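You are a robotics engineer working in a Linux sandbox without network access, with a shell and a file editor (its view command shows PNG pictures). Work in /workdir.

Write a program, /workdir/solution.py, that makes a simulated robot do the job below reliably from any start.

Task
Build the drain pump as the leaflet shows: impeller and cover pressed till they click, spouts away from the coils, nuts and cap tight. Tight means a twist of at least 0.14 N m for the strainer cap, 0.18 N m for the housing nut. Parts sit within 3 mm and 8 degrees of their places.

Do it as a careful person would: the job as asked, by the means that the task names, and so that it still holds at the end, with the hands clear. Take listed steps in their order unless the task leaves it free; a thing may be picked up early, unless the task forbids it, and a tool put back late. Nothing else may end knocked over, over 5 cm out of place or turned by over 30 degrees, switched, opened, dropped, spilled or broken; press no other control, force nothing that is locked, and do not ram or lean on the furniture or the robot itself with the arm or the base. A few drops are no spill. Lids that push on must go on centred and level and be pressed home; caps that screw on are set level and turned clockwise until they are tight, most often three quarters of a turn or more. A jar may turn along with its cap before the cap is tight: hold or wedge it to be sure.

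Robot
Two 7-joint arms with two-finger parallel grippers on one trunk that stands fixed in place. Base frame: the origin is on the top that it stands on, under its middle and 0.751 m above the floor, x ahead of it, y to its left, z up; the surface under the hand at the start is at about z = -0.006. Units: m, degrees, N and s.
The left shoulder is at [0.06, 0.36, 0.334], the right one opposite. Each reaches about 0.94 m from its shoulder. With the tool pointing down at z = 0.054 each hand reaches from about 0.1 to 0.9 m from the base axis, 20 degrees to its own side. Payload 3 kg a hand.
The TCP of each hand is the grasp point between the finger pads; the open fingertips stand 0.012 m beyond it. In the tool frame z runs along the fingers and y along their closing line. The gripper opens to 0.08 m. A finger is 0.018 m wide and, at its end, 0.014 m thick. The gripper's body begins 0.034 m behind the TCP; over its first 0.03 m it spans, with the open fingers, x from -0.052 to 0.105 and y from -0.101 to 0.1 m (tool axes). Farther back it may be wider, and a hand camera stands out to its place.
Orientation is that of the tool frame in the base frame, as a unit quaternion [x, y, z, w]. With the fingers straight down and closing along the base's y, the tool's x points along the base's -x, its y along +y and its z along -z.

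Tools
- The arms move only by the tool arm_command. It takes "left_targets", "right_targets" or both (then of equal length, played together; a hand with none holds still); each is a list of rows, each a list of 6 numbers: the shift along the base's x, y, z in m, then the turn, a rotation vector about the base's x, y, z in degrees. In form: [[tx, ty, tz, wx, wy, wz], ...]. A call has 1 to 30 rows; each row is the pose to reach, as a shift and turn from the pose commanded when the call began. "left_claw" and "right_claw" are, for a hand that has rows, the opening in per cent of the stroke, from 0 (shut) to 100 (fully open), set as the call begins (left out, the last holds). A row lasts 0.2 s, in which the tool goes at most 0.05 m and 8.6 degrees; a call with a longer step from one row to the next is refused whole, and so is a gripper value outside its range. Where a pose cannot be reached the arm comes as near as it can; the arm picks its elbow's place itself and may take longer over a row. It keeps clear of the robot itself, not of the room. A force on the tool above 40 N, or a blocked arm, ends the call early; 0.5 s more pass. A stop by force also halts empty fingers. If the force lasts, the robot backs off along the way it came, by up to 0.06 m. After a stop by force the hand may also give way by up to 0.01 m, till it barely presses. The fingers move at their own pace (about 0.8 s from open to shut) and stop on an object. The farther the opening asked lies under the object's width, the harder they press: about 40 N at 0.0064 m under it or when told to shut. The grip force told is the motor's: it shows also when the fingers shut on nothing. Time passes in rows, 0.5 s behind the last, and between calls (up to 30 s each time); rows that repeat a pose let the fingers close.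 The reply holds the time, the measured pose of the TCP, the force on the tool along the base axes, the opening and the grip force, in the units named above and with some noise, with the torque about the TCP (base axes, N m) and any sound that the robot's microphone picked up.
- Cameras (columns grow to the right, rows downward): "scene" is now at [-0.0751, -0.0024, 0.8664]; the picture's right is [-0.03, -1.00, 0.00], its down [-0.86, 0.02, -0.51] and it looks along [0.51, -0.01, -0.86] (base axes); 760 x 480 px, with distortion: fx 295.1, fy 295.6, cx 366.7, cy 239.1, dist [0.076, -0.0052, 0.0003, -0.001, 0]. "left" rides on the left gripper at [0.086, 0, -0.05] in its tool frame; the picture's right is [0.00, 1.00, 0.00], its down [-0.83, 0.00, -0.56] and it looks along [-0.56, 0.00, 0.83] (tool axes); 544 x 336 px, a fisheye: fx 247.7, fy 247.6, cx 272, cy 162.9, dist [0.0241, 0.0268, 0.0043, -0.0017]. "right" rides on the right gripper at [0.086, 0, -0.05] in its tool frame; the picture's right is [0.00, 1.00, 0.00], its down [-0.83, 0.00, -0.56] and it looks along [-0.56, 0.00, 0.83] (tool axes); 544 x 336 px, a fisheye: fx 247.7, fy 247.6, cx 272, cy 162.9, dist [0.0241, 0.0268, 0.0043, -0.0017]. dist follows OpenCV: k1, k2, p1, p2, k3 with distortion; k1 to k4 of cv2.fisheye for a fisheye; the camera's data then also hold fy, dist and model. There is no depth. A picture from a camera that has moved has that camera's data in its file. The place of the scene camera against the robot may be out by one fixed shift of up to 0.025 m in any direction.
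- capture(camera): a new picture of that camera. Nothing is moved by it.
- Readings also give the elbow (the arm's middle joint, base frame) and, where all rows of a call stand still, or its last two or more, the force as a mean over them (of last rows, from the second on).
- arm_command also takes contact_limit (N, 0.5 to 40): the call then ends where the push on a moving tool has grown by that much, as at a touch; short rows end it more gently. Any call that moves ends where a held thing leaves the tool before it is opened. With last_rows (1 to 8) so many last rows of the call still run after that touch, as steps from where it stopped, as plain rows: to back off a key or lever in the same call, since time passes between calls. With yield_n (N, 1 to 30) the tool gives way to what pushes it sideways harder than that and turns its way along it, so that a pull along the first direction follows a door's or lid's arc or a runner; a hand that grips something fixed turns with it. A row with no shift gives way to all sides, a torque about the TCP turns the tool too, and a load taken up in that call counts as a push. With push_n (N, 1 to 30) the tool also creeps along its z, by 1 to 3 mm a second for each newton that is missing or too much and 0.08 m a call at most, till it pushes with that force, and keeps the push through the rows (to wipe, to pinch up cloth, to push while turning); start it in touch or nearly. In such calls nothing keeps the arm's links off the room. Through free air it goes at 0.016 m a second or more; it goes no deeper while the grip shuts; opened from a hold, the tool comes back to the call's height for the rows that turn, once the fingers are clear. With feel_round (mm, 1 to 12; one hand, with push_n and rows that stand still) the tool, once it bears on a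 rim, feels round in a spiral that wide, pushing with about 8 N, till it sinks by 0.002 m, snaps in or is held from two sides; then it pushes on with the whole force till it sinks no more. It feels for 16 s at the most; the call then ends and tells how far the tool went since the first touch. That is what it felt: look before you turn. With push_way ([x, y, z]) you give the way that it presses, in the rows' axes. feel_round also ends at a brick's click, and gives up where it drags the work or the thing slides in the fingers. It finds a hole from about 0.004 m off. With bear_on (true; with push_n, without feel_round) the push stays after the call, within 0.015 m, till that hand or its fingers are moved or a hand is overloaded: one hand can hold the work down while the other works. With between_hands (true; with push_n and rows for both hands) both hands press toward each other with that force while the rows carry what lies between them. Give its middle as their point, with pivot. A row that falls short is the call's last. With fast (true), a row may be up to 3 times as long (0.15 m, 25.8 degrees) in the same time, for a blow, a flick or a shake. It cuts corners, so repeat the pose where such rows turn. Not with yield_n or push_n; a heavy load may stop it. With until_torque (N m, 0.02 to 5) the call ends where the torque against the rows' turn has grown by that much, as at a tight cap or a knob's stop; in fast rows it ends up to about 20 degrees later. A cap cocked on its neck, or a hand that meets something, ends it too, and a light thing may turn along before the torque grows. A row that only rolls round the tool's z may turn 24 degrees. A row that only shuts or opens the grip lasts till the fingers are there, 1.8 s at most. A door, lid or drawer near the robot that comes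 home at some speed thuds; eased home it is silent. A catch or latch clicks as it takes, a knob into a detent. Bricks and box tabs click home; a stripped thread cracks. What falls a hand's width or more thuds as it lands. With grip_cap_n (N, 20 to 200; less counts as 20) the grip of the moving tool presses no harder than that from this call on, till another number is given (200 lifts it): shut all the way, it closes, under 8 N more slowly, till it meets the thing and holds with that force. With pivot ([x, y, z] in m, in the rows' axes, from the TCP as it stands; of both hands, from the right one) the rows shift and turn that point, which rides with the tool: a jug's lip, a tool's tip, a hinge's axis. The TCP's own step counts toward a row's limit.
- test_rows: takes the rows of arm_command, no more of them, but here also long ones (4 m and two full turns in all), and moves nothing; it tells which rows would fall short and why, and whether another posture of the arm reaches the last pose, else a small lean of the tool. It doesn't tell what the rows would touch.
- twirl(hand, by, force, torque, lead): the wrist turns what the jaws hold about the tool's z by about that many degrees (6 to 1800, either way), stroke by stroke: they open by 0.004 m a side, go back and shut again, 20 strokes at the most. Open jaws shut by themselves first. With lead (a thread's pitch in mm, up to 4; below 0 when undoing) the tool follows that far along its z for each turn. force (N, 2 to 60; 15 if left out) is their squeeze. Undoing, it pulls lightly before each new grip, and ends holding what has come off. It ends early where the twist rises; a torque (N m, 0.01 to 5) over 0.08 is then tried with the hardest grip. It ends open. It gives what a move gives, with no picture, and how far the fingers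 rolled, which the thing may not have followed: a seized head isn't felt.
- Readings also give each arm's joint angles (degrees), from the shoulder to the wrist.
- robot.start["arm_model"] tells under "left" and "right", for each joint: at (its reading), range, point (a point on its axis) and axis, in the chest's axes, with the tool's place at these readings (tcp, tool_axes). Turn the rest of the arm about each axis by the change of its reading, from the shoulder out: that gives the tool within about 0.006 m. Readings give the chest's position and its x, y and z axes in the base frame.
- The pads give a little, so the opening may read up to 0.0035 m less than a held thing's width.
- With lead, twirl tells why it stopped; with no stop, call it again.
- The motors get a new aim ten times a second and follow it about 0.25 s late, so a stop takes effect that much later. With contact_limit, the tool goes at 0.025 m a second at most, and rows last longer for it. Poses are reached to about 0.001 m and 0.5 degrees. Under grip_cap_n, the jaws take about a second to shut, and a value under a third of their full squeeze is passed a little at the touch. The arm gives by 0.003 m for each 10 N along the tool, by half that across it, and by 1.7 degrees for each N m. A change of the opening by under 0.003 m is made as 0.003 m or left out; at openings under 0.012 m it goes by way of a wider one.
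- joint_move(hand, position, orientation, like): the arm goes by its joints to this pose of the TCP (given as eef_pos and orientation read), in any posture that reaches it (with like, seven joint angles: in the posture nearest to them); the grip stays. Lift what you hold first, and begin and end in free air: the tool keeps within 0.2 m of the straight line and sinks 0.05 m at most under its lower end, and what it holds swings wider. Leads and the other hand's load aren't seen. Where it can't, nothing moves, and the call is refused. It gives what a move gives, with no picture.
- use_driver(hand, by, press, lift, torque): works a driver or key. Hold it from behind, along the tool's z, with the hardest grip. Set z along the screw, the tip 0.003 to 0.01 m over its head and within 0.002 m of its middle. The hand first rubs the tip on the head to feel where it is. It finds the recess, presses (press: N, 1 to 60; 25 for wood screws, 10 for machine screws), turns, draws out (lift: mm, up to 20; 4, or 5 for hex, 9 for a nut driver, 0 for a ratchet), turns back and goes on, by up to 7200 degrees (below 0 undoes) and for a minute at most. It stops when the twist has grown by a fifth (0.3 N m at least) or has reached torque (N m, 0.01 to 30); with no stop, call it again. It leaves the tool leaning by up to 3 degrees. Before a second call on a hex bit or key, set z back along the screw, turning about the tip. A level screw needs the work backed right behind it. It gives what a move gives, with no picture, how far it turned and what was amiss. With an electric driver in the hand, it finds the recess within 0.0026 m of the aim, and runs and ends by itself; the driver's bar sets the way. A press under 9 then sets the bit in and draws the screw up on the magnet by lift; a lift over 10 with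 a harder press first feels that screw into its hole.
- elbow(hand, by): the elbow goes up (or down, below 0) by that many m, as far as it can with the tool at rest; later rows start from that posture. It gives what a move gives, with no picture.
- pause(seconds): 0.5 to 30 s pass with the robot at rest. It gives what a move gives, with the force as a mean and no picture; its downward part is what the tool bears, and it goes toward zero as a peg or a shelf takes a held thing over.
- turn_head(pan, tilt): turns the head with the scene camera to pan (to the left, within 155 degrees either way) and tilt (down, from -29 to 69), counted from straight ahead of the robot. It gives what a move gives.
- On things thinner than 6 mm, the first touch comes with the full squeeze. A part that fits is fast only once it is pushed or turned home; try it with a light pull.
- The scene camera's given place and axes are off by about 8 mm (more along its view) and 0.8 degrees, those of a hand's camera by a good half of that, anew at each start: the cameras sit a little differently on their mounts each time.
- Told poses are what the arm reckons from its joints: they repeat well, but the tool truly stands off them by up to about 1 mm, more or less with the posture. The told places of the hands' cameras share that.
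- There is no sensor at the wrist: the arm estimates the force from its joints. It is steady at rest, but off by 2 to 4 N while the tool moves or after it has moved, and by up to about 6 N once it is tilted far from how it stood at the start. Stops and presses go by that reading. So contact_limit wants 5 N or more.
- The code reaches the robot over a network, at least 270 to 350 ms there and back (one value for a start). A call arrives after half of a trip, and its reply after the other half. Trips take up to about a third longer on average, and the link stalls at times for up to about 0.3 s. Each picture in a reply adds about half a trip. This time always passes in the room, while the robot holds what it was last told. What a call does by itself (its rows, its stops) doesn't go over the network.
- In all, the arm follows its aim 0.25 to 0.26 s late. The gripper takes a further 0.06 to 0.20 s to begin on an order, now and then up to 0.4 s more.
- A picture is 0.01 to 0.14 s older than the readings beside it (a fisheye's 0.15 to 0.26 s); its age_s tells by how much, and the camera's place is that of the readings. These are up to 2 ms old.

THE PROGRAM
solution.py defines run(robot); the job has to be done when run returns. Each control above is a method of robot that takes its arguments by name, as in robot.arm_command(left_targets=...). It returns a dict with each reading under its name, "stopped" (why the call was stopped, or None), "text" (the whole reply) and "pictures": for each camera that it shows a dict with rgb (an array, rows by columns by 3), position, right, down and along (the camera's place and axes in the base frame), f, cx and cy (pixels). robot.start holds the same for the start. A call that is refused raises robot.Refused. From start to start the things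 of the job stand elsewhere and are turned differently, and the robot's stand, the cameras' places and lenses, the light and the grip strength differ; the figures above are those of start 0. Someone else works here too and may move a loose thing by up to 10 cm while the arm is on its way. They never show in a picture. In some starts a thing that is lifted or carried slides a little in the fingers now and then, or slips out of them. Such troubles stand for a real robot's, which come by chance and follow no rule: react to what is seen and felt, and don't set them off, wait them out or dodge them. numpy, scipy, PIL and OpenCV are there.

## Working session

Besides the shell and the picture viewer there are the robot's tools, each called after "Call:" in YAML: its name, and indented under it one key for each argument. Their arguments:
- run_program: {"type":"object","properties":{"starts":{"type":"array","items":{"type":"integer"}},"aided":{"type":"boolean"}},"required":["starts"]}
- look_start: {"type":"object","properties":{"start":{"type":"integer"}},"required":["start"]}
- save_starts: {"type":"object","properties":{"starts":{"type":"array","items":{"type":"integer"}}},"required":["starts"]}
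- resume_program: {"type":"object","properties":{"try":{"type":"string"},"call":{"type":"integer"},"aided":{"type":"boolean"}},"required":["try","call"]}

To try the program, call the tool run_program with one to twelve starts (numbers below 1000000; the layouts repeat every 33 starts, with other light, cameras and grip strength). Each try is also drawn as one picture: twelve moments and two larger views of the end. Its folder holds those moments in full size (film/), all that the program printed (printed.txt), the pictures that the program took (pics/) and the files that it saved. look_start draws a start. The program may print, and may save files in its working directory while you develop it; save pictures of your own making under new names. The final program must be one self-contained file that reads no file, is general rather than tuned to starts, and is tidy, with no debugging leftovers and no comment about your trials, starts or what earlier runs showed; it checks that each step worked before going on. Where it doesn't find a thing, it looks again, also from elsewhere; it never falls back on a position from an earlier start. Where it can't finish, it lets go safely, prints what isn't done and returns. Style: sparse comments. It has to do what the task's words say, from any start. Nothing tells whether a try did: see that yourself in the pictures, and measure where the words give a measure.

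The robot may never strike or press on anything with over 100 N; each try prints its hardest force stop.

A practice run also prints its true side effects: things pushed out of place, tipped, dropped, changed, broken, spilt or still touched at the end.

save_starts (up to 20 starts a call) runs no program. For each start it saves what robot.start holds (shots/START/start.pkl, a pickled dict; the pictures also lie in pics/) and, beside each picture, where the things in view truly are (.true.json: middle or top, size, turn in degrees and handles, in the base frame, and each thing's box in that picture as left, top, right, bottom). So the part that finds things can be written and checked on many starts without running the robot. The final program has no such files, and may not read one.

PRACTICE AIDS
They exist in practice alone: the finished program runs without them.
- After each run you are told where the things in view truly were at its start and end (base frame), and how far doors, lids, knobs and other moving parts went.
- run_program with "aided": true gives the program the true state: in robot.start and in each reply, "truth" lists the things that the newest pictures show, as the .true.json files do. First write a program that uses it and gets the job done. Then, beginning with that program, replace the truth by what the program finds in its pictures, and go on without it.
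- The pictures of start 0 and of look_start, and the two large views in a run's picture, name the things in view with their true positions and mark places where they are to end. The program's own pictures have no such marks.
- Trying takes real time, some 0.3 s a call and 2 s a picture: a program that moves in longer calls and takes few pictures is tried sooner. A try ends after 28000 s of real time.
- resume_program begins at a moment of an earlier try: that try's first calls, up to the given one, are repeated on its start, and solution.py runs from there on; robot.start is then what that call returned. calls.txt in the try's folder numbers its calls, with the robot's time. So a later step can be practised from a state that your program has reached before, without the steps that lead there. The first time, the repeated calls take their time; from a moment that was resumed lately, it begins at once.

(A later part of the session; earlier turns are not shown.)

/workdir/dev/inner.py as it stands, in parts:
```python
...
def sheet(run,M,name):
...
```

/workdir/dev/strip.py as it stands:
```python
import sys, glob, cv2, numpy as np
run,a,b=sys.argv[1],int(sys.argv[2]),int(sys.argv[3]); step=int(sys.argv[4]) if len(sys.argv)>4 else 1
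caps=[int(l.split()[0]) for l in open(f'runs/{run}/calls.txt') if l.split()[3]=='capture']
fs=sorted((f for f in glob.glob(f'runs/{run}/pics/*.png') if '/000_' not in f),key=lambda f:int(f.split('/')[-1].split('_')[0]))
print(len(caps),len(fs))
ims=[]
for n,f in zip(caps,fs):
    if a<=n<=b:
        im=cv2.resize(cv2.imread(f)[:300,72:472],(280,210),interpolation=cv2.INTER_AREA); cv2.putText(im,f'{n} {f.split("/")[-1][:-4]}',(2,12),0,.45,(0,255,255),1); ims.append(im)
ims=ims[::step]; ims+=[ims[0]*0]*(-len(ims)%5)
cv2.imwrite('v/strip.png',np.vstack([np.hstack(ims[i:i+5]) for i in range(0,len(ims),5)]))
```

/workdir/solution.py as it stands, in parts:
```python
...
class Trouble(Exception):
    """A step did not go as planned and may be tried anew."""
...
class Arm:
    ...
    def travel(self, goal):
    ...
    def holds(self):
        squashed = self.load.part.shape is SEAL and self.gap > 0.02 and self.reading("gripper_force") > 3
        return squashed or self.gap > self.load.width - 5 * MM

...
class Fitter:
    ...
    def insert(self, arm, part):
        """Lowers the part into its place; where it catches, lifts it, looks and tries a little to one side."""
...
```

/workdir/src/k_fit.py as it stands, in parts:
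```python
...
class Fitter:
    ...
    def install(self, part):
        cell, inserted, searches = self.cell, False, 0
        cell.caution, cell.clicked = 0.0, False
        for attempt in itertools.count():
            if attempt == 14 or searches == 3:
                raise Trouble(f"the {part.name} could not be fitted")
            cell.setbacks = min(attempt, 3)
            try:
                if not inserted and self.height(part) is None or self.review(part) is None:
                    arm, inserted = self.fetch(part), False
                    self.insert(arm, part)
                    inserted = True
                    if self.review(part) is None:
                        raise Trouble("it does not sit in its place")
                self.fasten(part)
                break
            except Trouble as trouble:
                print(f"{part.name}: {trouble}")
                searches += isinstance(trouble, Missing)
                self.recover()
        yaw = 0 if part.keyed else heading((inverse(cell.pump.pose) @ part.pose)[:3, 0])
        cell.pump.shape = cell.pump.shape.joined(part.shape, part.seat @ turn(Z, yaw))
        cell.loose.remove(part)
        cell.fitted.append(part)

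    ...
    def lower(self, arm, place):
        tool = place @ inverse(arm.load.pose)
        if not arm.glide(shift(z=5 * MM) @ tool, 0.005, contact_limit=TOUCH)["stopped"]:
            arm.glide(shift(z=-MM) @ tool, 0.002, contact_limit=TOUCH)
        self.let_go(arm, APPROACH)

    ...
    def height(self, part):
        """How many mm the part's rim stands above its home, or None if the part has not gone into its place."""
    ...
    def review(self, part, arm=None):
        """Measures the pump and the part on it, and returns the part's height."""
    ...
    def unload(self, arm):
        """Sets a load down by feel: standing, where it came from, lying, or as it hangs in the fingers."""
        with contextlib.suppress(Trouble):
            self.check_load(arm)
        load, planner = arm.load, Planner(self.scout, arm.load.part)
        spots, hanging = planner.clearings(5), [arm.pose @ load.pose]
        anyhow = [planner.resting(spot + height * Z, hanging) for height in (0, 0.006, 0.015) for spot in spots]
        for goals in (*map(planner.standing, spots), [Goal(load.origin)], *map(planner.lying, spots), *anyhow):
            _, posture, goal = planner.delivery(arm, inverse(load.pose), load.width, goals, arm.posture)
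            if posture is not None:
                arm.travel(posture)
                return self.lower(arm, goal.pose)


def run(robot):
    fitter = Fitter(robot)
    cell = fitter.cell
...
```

```bash
cd /workdir && python3 - <<'E'
p='src/k_fit.py'; s=open(p).read()
old="""            try:
                if not inserted and self.height(part) is None or self.review(part) is None:
"""
assert old in s
s=s.replace(old,"""            try:
                if any(arm.load for arm in cell.arms):
                    raise Trouble("it could not be set down")
                if not inserted and self.height(part) is None or self.review(part) is None:
""")
old="""            if posture is not None:
                arm.travel(posture)
                return self.lower(arm, goal.pose)
"""
assert old in s
s=s.replace(old,"""            if posture is not None:
                with contextlib.suppress(Trouble):
                    arm.travel(posture)
                    self.lower(arm, goal.pose)
            if not arm.load or not arm.holds():
                return
""")
open(p,'w').write(s)
E
cat src/*.py > solution.py; python3 -m py_compile solution.py && diff dev/final_048.py solution.py
```

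```text
1014c1014,1015
<             legs = np.linspace(a, b, int(np.abs(b - a)[:4].max() / 75) + 2)
---
>             turns = np.abs(b - a)  # short legs keep the arm on the path that was checked
>             legs = np.linspace(a, b, int(max(turns[:4].max() / 75, turns.sum() / 150)) + 2)
1812a1814,1815
>                 if any(arm.load for arm in cell.arms):
>                     raise Trouble("it could not be set down")
2117,2118c2120,2124
<                 arm.travel(posture)
<                 return self.lower(arm, goal.pose)
---
>                 with contextlib.suppress(Trouble):
>                     arm.travel(posture)
>                     self.lower(arm, goal.pose)
>             if not arm.load or not arm.holds():
>                 return
```

Call:
run_program:
  starts: [217,218,219,220,221,222,223,224,225,240,244,246]
  aided: false

```text
start 217: the program ran to its end; ended at 1815 s after 858 calls; force stops 0; side effects: none; picture: runs/057_start217/film.png
truly, at the start (base frame, m): pump motor middle [0.264, 0.224, 0.032], turned 154.0 degrees; magnet rotor middle [0.343, 0.491, 0.033], turned 138.0 degrees; brass bearing middle [0.318, 0.419, 0.006], turned -173.0 degrees; red pump seal middle [0.282, 0.498, 0.005], turned -173.0 degrees; pump housing middle [0.42, -0.117, 0.039], turned -110.0 degrees; blue strainer middle [0.457, 0.4, 0.01], turned 94.0 degrees; white impeller middle [0.413, 0.56, 0.006], turned 171.0 degrees; strainer cap middle [0.227, 0.019, 0.015], turned -50.0 degrees; housing nut middle [0.157, -0.141, 0.005], turned 101.0 degrees; housing nut middle [0.236, -0.112, 0.011], turned -45.0 degrees; yellow terminal cover middle [0.197, 0.555, 0.009], turned 86.0 degrees; pump leaflet middle [0.594, 0.199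, 0.125], turned -89.0 degrees; rotor board middle [0.282, 0.481, 0.002], turned -86.0 degrees; housing board middle [0.288, -0.052, -0.004], turned -83.0 degrees
truly, at the end (base frame, m): pump motor middle [0.266, 0.224, 0.032], turned 152.0 degrees; pump housing middle [0.252, 0.198, 0.091], turned 153.0 degrees; strainer cap middle [0.26, 0.213, 0.133], turned -16.0 degrees; housing nut middle [0.205, 0.242, 0.069], turned 92.0 degrees; housing nut middle [0.315, 0.185, 0.069], turned -42.0 degrees; yellow terminal cover middle [0.288, 0.267, 0.045], turned 152.0 degrees
first housing nut: it is no longer where it was

start 218: the program ran to its end; ended at 4304 s after 1967 calls; force stops 0; side effects: none; picture: runs/057_start218/film.png
truly, at the start (base frame, m): pump motor middle [0.346, -0.079, 0.039], turned -174.0 degrees; magnet rotor middle [0.327, 0.054, 0.04], turned 27.0 degrees; brass bearing middle [0.419, 0.142, 0.011], turned -117.0 degrees; red pump seal middle [0.326, 0.159, 0.012], turned 29.0 degrees; pump housing middle [0.445, -0.427, 0.046], turned -81.0 degrees; blue strainer middle [0.146, 0.163, 0.024], turned -13.0 degrees; white impeller middle [0.415, 0.043, 0.016], turned 74.0 degrees; strainer cap middle [0.334, -0.406, 0.022], turned -146.0 degrees; housing nut middle [0.237, -0.462, 0.018], turned 26.0 degrees; housing nut middle [0.256, -0.402, 0.018], turned -55.0 degrees; yellow terminal cover middle [0.213, 0.243, 0.008], turned 77.0 degrees; pump leaflet middle [0.604, -0.039, 0.132], turned -81.0 degrees; housing board middle [0.332, -0.391, 0.003], turned -81.0 degrees
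truly, at the end (base frame, m): pump motor middle [0.345, -0.079, 0.039], turned -174.0 degrees; pump housing middle [0.348, -0.109, 0.098], turned -174.0 degrees; blue strainer middle [-0.005, 0.247, 0.017], turned 127.0 degrees; strainer cap middle [0.334, -0.406, 0.022], turned -146.0 degrees; housing nut middle [0.408, -0.085, 0.076], turned 61.0 degrees; housing nut middle [0.285, -0.098, 0.076], turned 111.0 degrees; yellow terminal cover middle [0.213, 0.243, 0.008], turned 77.0 degrees
strainer: the arm did not arrive: stopped in row 4 (right hand): the held thing left the tool; the commanded pose is now the measured one
strainer: no arm can take it
strainer: no arm can take it
strainer: it was not found
strainer: no arm can take it
strainer: no arm can take it
strainer: it is no longer where it was
strainer: it is no longer where it was
strainer: it is no longer where it was
strainer: it is no longer where it was
strainer: the arm cannot go that way
strainer: the arm strays from its way
strainer: it is no longer where it was
strainer: it is no longer where it was
Stopped: the strainer could not be fitted. Not done: strainer, strainer cap, terminal cover.

start 219: the program ran to its end; ended at 1712 s after 807 calls; force stops 0; side effects: none; picture: runs/057_start219/film.png
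truly, at the start (base frame, m): pump motor middle [0.288, 0.175, 0.039], turned 10.0 degrees; magnet rotor middle [0.504, 0.358, 0.009], turned -125.0 degrees; brass bearing middle [0.218, 0.601, 0.005], turned -80.0 degrees; red pump seal middle [0.296, 0.593, 0.009], turned 79.0 degrees; pump housing middle [0.435, -0.031, 0.046], turned 36.0 degrees; blue strainer middle [0.429, 0.494, 0.032], turned 152.0 degrees; white impeller middle [0.362, 0.398, 0.016], turned 46.0 degrees; strainer cap middle [0.244, 0.031, 0.021], turned -97.0 degrees; housing nut middle [0.184, -0.093, 0.01], turned 59.0 degrees; housing nut middle [0.294, -0.05, 0.018], turned -52.0 degrees; yellow terminal cover middle [0.363, 0.569, 0.016], turned 109.0 degrees; rotor board middle [0.358, 0.483, 0.009], turned -92.0 degrees; pump leaflet middle [0.655, 0.275, 0.131], turned -91.0 degrees; housing board middle [0.337, -0.031, 0.003], turned -91.0 degrees
truly, at the end (base frame, m): pump motor middle [0.292, 0.174, 0.039], turned 14.0 degrees; pump housing middle [0.285, 0.202, 0.098], turned 14.0 degrees; strainer cap middle [0.289, 0.186, 0.139], turned -86.0 degrees; housing nut middle [0.349, 0.201, 0.076], turned 88.0 degrees; housing nut middle [0.229, 0.171, 0.076], turned 50.0 degrees; yellow terminal cover middle [0.304, 0.127, 0.052], turned 14.0 degrees
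strainer cap: it is no longer where it was

start 220: the program ran to its end; ended at 1646 s after 820 calls; force stops 0; side effects: none; picture: runs/057_start220/film.png
truly, at the start (base frame, m): pump motor middle [0.364, -0.205, 0.035], turned -178.0 degrees; magnet rotor middle [0.478, 0.09, 0.004], turned 95.0 degrees; brass bearing middle [0.347, 0.188, 0.001], turned -94.0 degrees; red pump seal middle [0.343, 0.087, 0.007], turned -25.0 degrees; pump housing middle [0.304, -0.595, 0.035], turned -175.0 degrees; blue strainer middle [0.408, 0.156, 0.028], turned -165.0 degrees; white impeller middle [0.464, 0.023, 0.007], turned 142.0 degrees; strainer cap middle [0.495, -0.314, 0.014], turned -170.0 degrees; housing nut middle [0.253, -0.506, 0.006], turned -13.0 degrees; housing nut middle [0.336, -0.498, 0.014], turned -63.0 degrees; yellow terminal cover middle [0.226, 0.176, 0.004], turned 25.0 degrees; housing board middle [0.409, -0.439, -0.001], turned -82.0 degrees; pump leaflet middle [0.66, -0.164, 0.127], turned -86.0 degrees; rotor board middle [0.32, 0.06, 0.005], turned -85.0 degrees
truly, at the end (base frame, m): pump motor middle [0.364, -0.206, 0.035], turned -178.0 degrees; pump housing middle [0.366, -0.236, 0.094], turned -178.0 degrees; strainer cap middle [0.365, -0.219, 0.135], turned -124.0 degrees; housing nut middle [0.426, -0.216, 0.072], turned -10.0 degrees; housing nut middle [0.302, -0.221, 0.072], turned -41.0 degrees; yellow terminal cover middle [0.362, -0.157, 0.048], turned 1.0 degrees
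rotor: the arm did not arrive: stopped (left hand): the held thing left the tool; the commanded pose is now the measured one
rotor: the arm did not arrive: stopped (left hand): the held thing left the tool; the commanded pose is now the measured one

start 221: the program ran to its end; ended at 1522 s after 717 calls; force stops 0; side effects: none; picture: runs/057_start221/film.png
truly, at the start (base frame, m): pump motor middle [0.337, 0.069, 0.038], turned -95.0 degrees; magnet rotor middle [0.398, 0.262, 0.039], turned 12.0 degrees; brass bearing middle [0.386, 0.325, 0.012], turned 95.0 degrees; red pump seal middle [0.316, 0.398, 0.011], turned -126.0 degrees; pump housing middle [0.472, -0.141, 0.044], turned 87.0 degrees; blue strainer middle [0.394, 0.387, 0.031], turned -140.0 degrees; white impeller middle [0.313, 0.263, 0.015], turned 54.0 degrees; strainer cap middle [0.261, -0.097, 0.021], turned 82.0 degrees; housing nut middle [0.183, -0.213, 0.009], turned 163.0 degrees; housing nut middle [0.26, -0.255, 0.017], turned 170.0 degrees; yellow terminal cover middle [0.243, 0.332, 0.015], turned 126.0 degrees; pump leaflet middle [0.641, 0.038, 0.131], turned -84.0 degrees; rotor board middle [0.293, 0.317, 0.008], turned -98.0 degrees; housing board middle [0.343, -0.177, 0.002], turned -87.0 degrees
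truly, at the end (base frame, m): pump motor middle [0.336, 0.068, 0.038], turned -97.0 degrees; pump housing middle [0.365, 0.065, 0.097], turned -96.0 degrees; strainer cap middle [0.348, 0.067, 0.139], turned 30.0 degrees; housing nut middle [0.341, 0.005, 0.075], turned 87.0 degrees; housing nut middle [0.355, 0.129, 0.075], turned -133.0 degrees; yellow terminal cover middle [0.288, 0.074, 0.052], turned -97.0 degrees

start 222: the program ran to its end; ended at 1457 s after 690 calls; force stops 0; side effects: none; picture: runs/057_start222/film.png
truly, at the start (base frame, m): pump motor middle [0.275, -0.1, 0.03], turned -129.0 degrees; magnet rotor middle [0.412, 0.292, 0.023], turned -109.0 degrees; brass bearing middle [0.161, 0.182, -0.004], turned -73.0 degrees; red pump seal middle [0.2, 0.123, 0.003], turned 84.0 degrees; pump housing middle [0.466, -0.295, 0.037], turned 3.0 degrees; blue strainer middle [0.342, 0.076, 0.023], turned -162.0 degrees; white impeller middle [0.437, 0.068, 0.007], turned 158.0 degrees; strainer cap middle [0.339, -0.312, 0.013], turned -88.0 degrees; housing nut middle [0.241, -0.415, 0.009], turned -88.0 degrees; yellow terminal cover middle [0.258, 0.202, 0.007], turned 178.0 degrees; pump leaflet middle [0.642, -0.043, 0.123], turned -83.0 degrees; housing board middle [0.35, -0.359, -0.006], turned -80.0 degrees; rotor board middle [0.318, 0.15, 0.0], turned -88.0 degrees
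truly, at the end (base frame, m): pump motor middle [0.274, -0.101, 0.03], turned -129.0 degrees; pump housing middle [0.297, -0.12, 0.089], turned -129.0 degrees; strainer cap middle [0.284, -0.109, 0.131], turned -156.0 degrees; housing nut middle [0.245, -0.157, 0.067], turned 127.0 degrees; housing nut middle [0.323, -0.061, 0.067], turned 22.0 degrees; yellow terminal cover middle [0.236, -0.07, 0.043], turned -131.0 degrees

start 223: the program ran to its end; ended at 1459 s after 725 calls; force stops 0; side effects: none; picture: runs/057_start223/film.png
truly, at the start (base frame, m): pump motor middle [0.391, 0.216, 0.035], turned -133.0 degrees; magnet rotor middle [0.507, 0.529, 0.036], turned -38.0 degrees; brass bearing middle [0.24, 0.453, 0.001], turned -146.0 degrees; red pump seal middle [0.423, 0.514, 0.008], turned -141.0 degrees; pump housing middle [0.416, -0.195, 0.036], turned -173.0 degrees; blue strainer middle [0.297, 0.381, 0.028], turned -103.0 degrees; white impeller middle [0.507, 0.449, 0.012], turned 65.0 degrees; strainer cap middle [0.252, 0.055, 0.015], turned -136.0 degrees; housing nut middle [0.153, -0.064, 0.006], turned -18.0 degrees; housing nut middle [0.222, -0.116, 0.014], turned 174.0 degrees; yellow terminal cover middle [0.334, 0.543, 0.012], turned 174.0 degrees; pump leaflet middle [0.663, 0.235, 0.128], turned -94.0 degrees; rotor board middle [0.394, 0.446, 0.005], turned -96.0 degrees; housing board middle [0.348, -0.056, -0.001], turned -97.0 degrees
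truly, at the end (base frame, m): pump motor middle [0.39, 0.215, 0.035], turned -134.0 degrees; pump housing middle [0.411, 0.195, 0.094], turned -134.0 degrees; strainer cap middle [0.399, 0.207, 0.136], turned 174.0 degrees; housing nut middle [0.356, 0.162, 0.072], turned -157.0 degrees; yellow terminal cover middle [0.355, 0.249, 0.049], turned -133.0 degrees

start 224: the program ran to its end; ended at 1742 s after 807 calls; force stops 0; side effects: none; picture: runs/057_start224/film.png
truly, at the start (base frame, m): pump motor middle [0.242, 0.191, 0.036], turned 92.0 degrees; magnet rotor middle [0.391, 0.311, 0.029], turned 9.0 degrees; brass bearing middle [0.432, 0.531, 0.007], turned -55.0 degrees; red pump seal middle [0.336, 0.552, 0.009], turned 47.0 degrees; pump housing middle [0.407, -0.037, 0.043], turned -126.0 degrees; blue strainer middle [0.178, 0.425, 0.029], turned -146.0 degrees; white impeller middle [0.416, 0.458, 0.013], turned -61.0 degrees; strainer cap middle [0.237, -0.001, 0.019], turned -90.0 degrees; housing nut middle [0.194, -0.136, 0.015], turned -68.0 degrees; housing nut middle [0.091, -0.118, 0.007], turned 111.0 degrees; yellow terminal cover middle [0.187, 0.525, 0.013], turned -158.0 degrees; pump leaflet middle [0.606, 0.137, 0.129], turned -91.0 degrees; rotor board middle [0.299, 0.475, 0.006], turned -91.0 degrees; housing board middle [0.297, -0.061, 0.0], turned -90.0 degrees
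truly, at the end (base frame, m): pump motor middle [0.241, 0.19, 0.036], turned 90.0 degrees; pump housing middle [0.211, 0.19, 0.095], turned 90.0 degrees; strainer cap middle [0.228, 0.19, 0.137], turned -60.0 degrees; housing nut middle [0.229, 0.252, 0.073], turned 140.0 degrees; housing nut middle [0.228, 0.128, 0.073], turned 38.0 degrees; yellow terminal cover middle [0.289, 0.19, 0.049], turned 90.0 degrees

start 225: the program ran to its end; ended at 1639 s after 820 calls; force stops 2, the hardest at 40 N; side effects: none; picture: runs/057_start225/film.png
truly, at the start (base frame, m): pump motor middle [0.253, 0.185, 0.033], turned 72.0 degrees; magnet rotor middle [0.342, 0.412, 0.034], turned -37.0 degrees; brass bearing middle [0.402, 0.537, -0.001], turned -56.0 degrees; red pump seal middle [0.209, 0.458, 0.005], turned -25.0 degrees; pump housing middle [0.358, -0.01, 0.04], turned -37.0 degrees; blue strainer middle [0.338, 0.539, 0.018], turned -106.0 degrees; white impeller middle [0.317, 0.332, 0.01], turned -107.0 degrees; strainer cap middle [0.214, -0.037, 0.015], turned -118.0 degrees; housing nut middle [0.216, -0.149, 0.012], turned 22.0 degrees; housing nut middle [0.137, -0.192, 0.005], turned 106.0 degrees; yellow terminal cover middle [0.251, 0.538, 0.002], turned -172.0 degrees; rotor board middle [0.291, 0.42, 0.003], turned -90.0 degrees; pump leaflet middle [0.581, 0.179, 0.125], turned -91.0 degrees; housing board middle [0.29, -0.09, -0.003], turned -90.0 degrees
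truly, at the end (base frame, m): pump motor middle [0.253, 0.184, 0.033], turned 71.0 degrees; pump housing middle [0.225, 0.194, 0.092], turned 71.0 degrees; strainer cap middle [0.241, 0.189, 0.133], turned -63.0 degrees; housing nut middle [0.262, 0.247, 0.07], turned 51.0 degrees; housing nut middle [0.22, 0.13, 0.07], turned -63.0 degrees; yellow terminal cover middle [0.299, 0.168, 0.046], turned 71.0 degrees
seal: the fingers did not close on it properly

start 240: the program ran to its end; ended at 1832 s after 926 calls; force stops 0; side effects: none; picture: runs/057_start240/film.png
truly, at the start (base frame, m): pump motor middle [0.252, 0.212, 0.038], turned 103.0 degrees; magnet rotor middle [0.383, 0.398, 0.039], turned -19.0 degrees; brass bearing middle [0.315, 0.434, 0.012], turned -45.0 degrees; red pump seal middle [0.311, 0.571, 0.01], turned 68.0 degrees; pump housing middle [0.435, -0.096, 0.045], turned -110.0 degrees; blue strainer middle [0.456, 0.516, 0.027], turned -114.0 degrees; white impeller middle [0.172, 0.535, 0.007], turned 30.0 degrees; strainer cap middle [0.418, 0.103, 0.012], turned -113.0 degrees; housing nut middle [0.153, 0.058, 0.01], turned -173.0 degrees; housing nut middle [0.285, -0.116, 0.017], turned 124.0 degrees; yellow terminal cover middle [0.267, 0.472, 0.015], turned 110.0 degrees; pump leaflet middle [0.585, 0.224, 0.13], turned -89.0 degrees; rotor board middle [0.32, 0.495, 0.008], turned -96.0 degrees; housing board middle [0.304, -0.042, 0.002], turned -73.0 degrees
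truly, at the end (base frame, m): pump motor middle [0.251, 0.211, 0.038], turned 100.0 degrees; pump housing middle [0.222, 0.206, 0.097], turned 100.0 degrees; strainer cap middle [0.239, 0.209, 0.138], turned -42.0 degrees; housing nut middle [0.25, 0.148, 0.075], turned 139.0 degrees; housing nut middle [0.228, 0.27, 0.075], turned -168.0 degrees; yellow terminal cover middle [0.299, 0.22, 0.051], turned 100.0 degrees

start 244: the program ran to its end; ended at 1688 s after 794 calls; force stops 0; side effects: none; picture: runs/057_start244/film.png
truly, at the start (base frame, m): pump motor middle [0.313, -0.116, 0.032], turned 15.0 degrees; magnet rotor middle [0.446, 0.173, 0.033], turned -119.0 degrees; brass bearing middle [0.3, 0.311, -0.002], turned -50.0 degrees; red pump seal middle [0.338, 0.221, 0.005], turned 42.0 degrees; pump housing middle [0.455, -0.398, 0.039], turned 152.0 degrees; blue strainer middle [0.467, 0.083, 0.021], turned -122.0 degrees; white impeller middle [0.261, 0.106, 0.009], turned 158.0 degrees; strainer cap middle [0.319, -0.256, 0.015], turned 33.0 degrees; housing nut middle [0.314, -0.398, 0.011], turned 159.0 degrees; housing nut middle [0.221, -0.365, 0.005], turned -75.0 degrees; yellow terminal cover middle [0.223, 0.287, 0.005], turned 84.0 degrees; pump leaflet middle [0.627, 0.052, 0.125], turned -86.0 degrees; housing board middle [0.364, -0.321, -0.004], turned -82.0 degrees; rotor board middle [0.343, 0.189, 0.002], turned -85.0 degrees
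truly, at the end (base frame, m): pump motor middle [0.309, -0.11, 0.032], turned 13.0 degrees; pump housing middle [0.303, -0.08, 0.091], turned 13.0 degrees; strainer cap middle [0.307, -0.097, 0.133], turned 19.0 degrees; housing nut middle [0.367, -0.084, 0.069], turned 84.0 degrees; housing nut middle [0.246, -0.112, 0.069], turned -62.0 degrees; yellow terminal cover middle [0.321, -0.157, 0.045], turned -168.0 degrees
strainer cap: it is no longer where it was

start 246: the program ran to its end; ended at 1586 s after 749 calls; force stops 0; side effects: none; picture: runs/057_start246/film.png
truly, at the start (base frame, m): pump motor middle [0.293, 0.063, 0.037], turned -78.0 degrees; magnet rotor middle [0.205, 0.228, 0.03], turned -119.0 degrees; brass bearing middle [0.472, 0.354, 0.011], turned 41.0 degrees; red pump seal middle [0.25, 0.436, 0.006], turned -84.0 degrees; pump housing middle [0.324, -0.312, 0.044], turned -126.0 degrees; blue strainer middle [0.319, 0.241, 0.03], turned -60.0 degrees; white impeller middle [0.437, 0.213, 0.014], turned 172.0 degrees; strainer cap middle [0.369, -0.174, 0.019], turned 28.0 degrees; housing nut middle [0.067, -0.163, 0.008], turned -46.0 degrees; housing nut middle [0.147, -0.195, 0.008], turned 148.0 degrees; yellow terminal cover middle [0.279, 0.315, 0.014], turned -145.0 degrees; pump leaflet middle [0.611, -0.042, 0.13], turned -96.0 degrees; rotor board middle [0.35, 0.308, 0.007], turned -95.0 degrees; housing board middle [0.303, -0.231, 0.001], turned -95.0 degrees
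truly, at the end (base frame, m): pump motor middle [0.292, 0.063, 0.037], turned -77.0 degrees; pump housing middle [0.322, 0.069, 0.096], turned -77.0 degrees; strainer cap middle [0.305, 0.065, 0.137], turned -19.0 degrees; housing nut middle [0.318, 0.005, 0.074], turned -64.0 degrees; housing nut middle [0.291, 0.126, 0.074], turned 175.0 degrees; yellow terminal cover middle [0.245, 0.053, 0.05], turned 103.0 degrees
```

```bash
cd /workdir; cp solution.py dev/final_057.py; python3 - <<'E'
import sys; sys.path.insert(0,'dev')
from inner import *
M={217:([0.266,0.224,0.032],152),219:([0.292,0.174,0.039],14),220:([0.364,-0.206,0.035],-178),221:([0.336,0.068,0.038],-97),222:([0.274,-0.101,0.03],-129),223:([0.39,0.215,0.035],-134),224:([0.241,0.19,0.036],90),225:([0.253,0.184,0.033],71),240:([0.251,0.211,0.038],100),244:([0.309,-0.11,0.032],13),246:([0.292,0.063,0.037],-77)}
sheet('057',M,'v/inner057.png')
L=[l.split() for l in open('runs/057_start218/calls.txt')]
code=''.join({'arm_command':'a','joint_move':'j','capture':'C','test_rows':'t'}[l[3]] for l in L)
for i in range(1200,1970,100): print(i+1,L[i][1],code[i:i+100])
E
python3 dev/strip.py 057_start218 1700 1970
```

```text
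1201 2671.1 CjCjCjjjjCjCjCjCjCjCjCjCtaCtaCtaCtaCtajtaCtatataCtaCtataCjCtaCtajjtaCtajjjjCjCjCjCjCjCjCjCjCjCjCjjjj
1301 2878.1 CjCjCjCjCjCjCjCjCtaCtaCtaCajjjjjjtataCtajjjjtaCtajjtaCtaCtajCtaCjCjjjjCjjCjCjtaCtajjjjtaCtajjjjtataC
1401 3133.5 tatajjjjtaCtajCtaCtajjCjCjCjCjCjCjCjCjjjjCjCjCjCjCjCjCjCjCtaCatatatatataCtatatataCtaCjCjCtaCtaCjtaCt
1501 3358.5 ataCtaCtaCjtaCtaCtajjCjCjCjCjCjCjCjCjjjjCjCjCjCjCjCjCjCjjCtaCtajjjtaCtaCtajjjjCtaCtaCtatataCtatatata
1601 3551.8 CtajjCtajCjCjjCjCjCjCjCjCjCjCjjjjCjCjCjCjCjCjCjCjCtaCatataCtataCjCjCjCjCtaCtataCtaCtatajCjtaCtaCjtaC
1701 3755.2 taCtajjCjCjCjCjCjCjCjCjjjjCjCjCjCjCjCjCjCjjCtaCtatatatatatataCtaCttajjjtaCtaCtatataCtatataCtajjCtajC
1801 3947.7 jjCjjCjCjCjCjCjCjCjCjjjjCjCjCjCjCjCjCjCtaCtaCatajjjjjjtjtaCtaCatatajtatajtatatatatatatatatatatatatat
1901 4147.7 atataCtajjjjjtaCatajjjjjjtaCtajjtaCtajjjjtaCatajjjjjtataCtatatajjj
486 486
```

View /workdir/v/inner057.png

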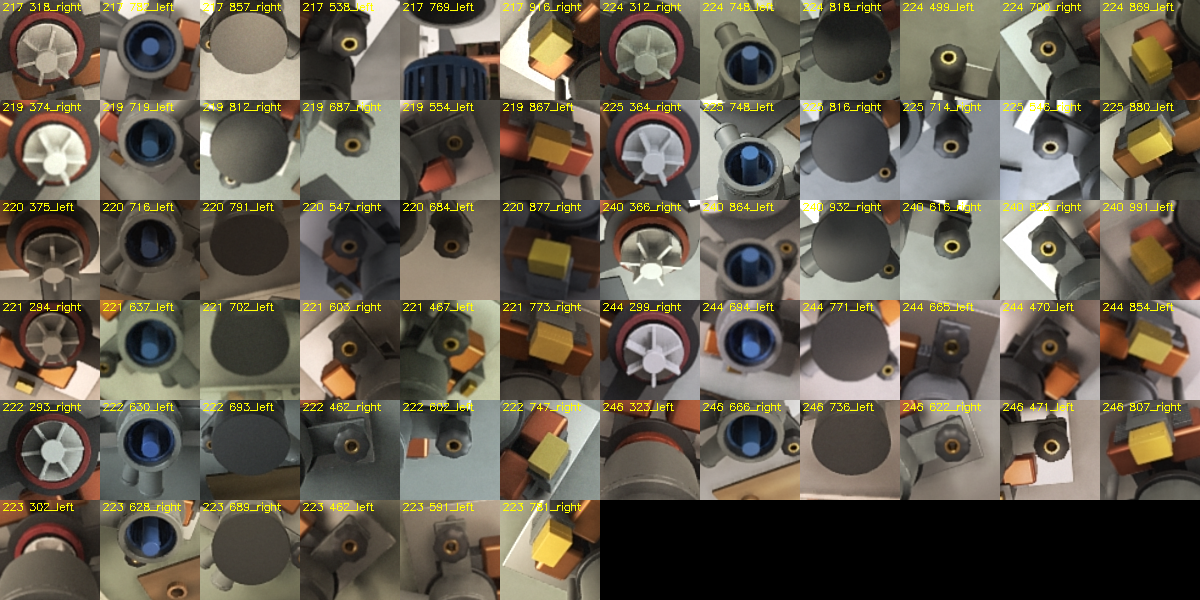

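View /workdir/v/strip.png

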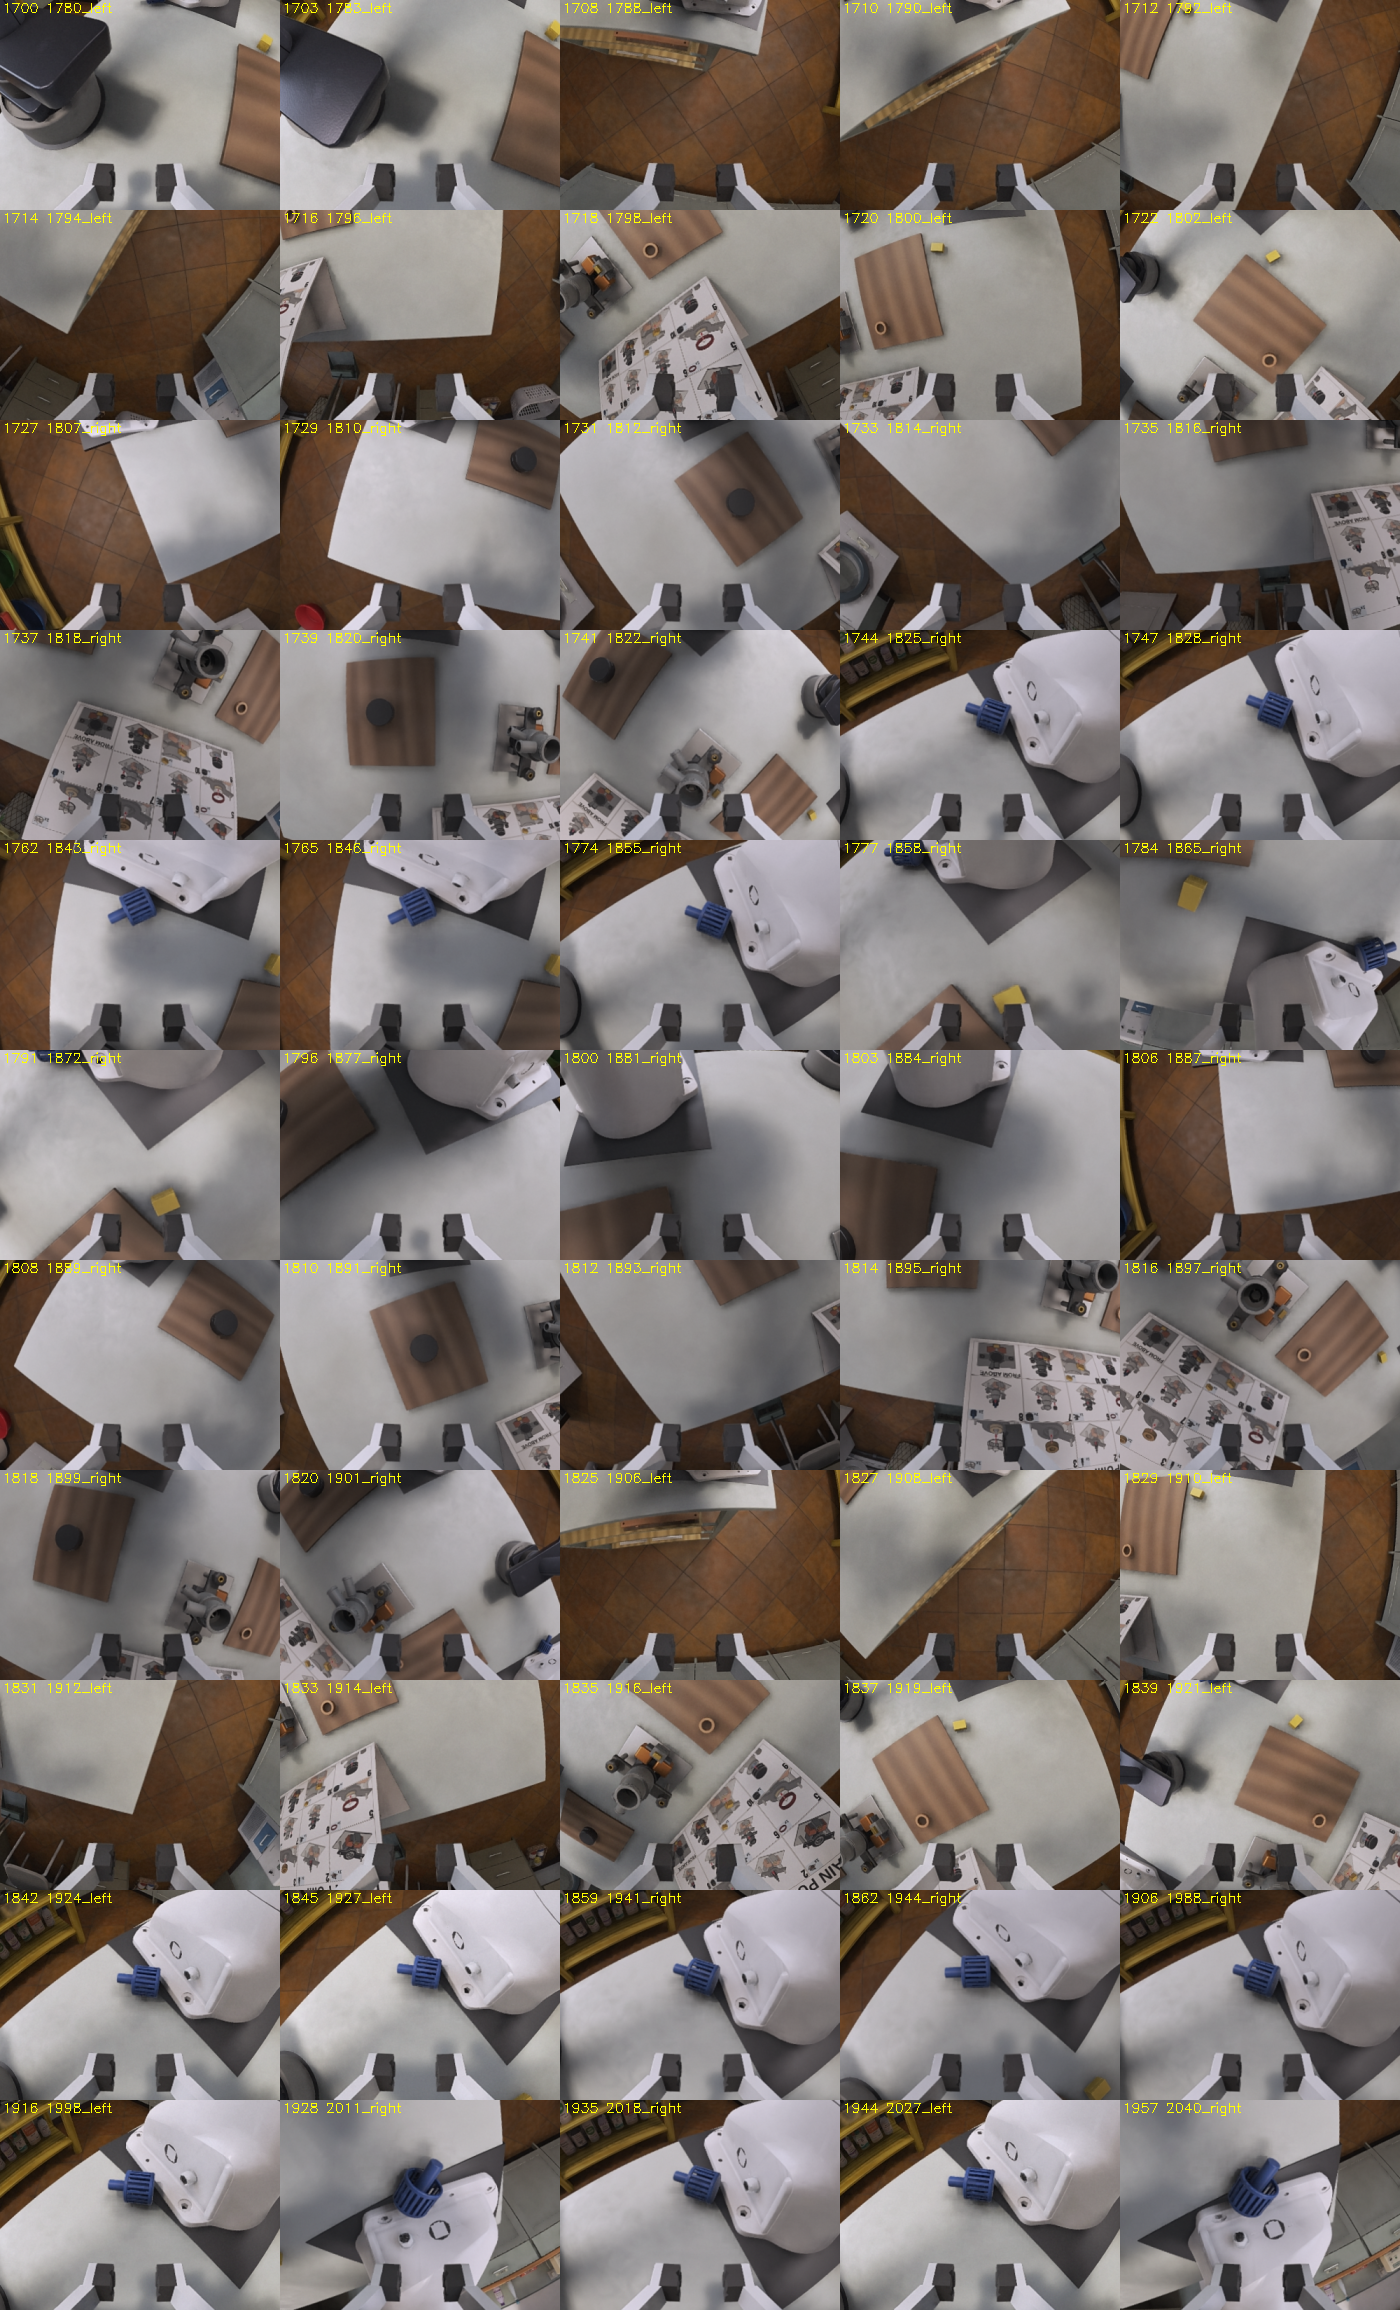

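```bash
cd /workdir && cmp solution.py dev/final_057.py && echo identical && python3 -m py_compile solution.py && echo compiles && wc -l solution.py && grep -nE "open\(|pickle|np\.load|imread|imwrite|truth|\.save\(" solution.py; grep -nE "^(import|from) " solution.py; grep -niE "#.*(start [0-9]|trial|run [0-9]|tried|earlier run)" solution.py; grep -n "^def run" solution.py
```

```text
identical
compiles
2138 solution.py
5:import contextlib
6:import copy
7:import dataclasses
8:import functools
9:import itertools
11:import cv2
12:import numpy as np
13:from scipy import ndimage
14:from scipy.spatial.distance import cdist
15:from scipy.spatial.transform import Rotation
2127:def run(robot):
```

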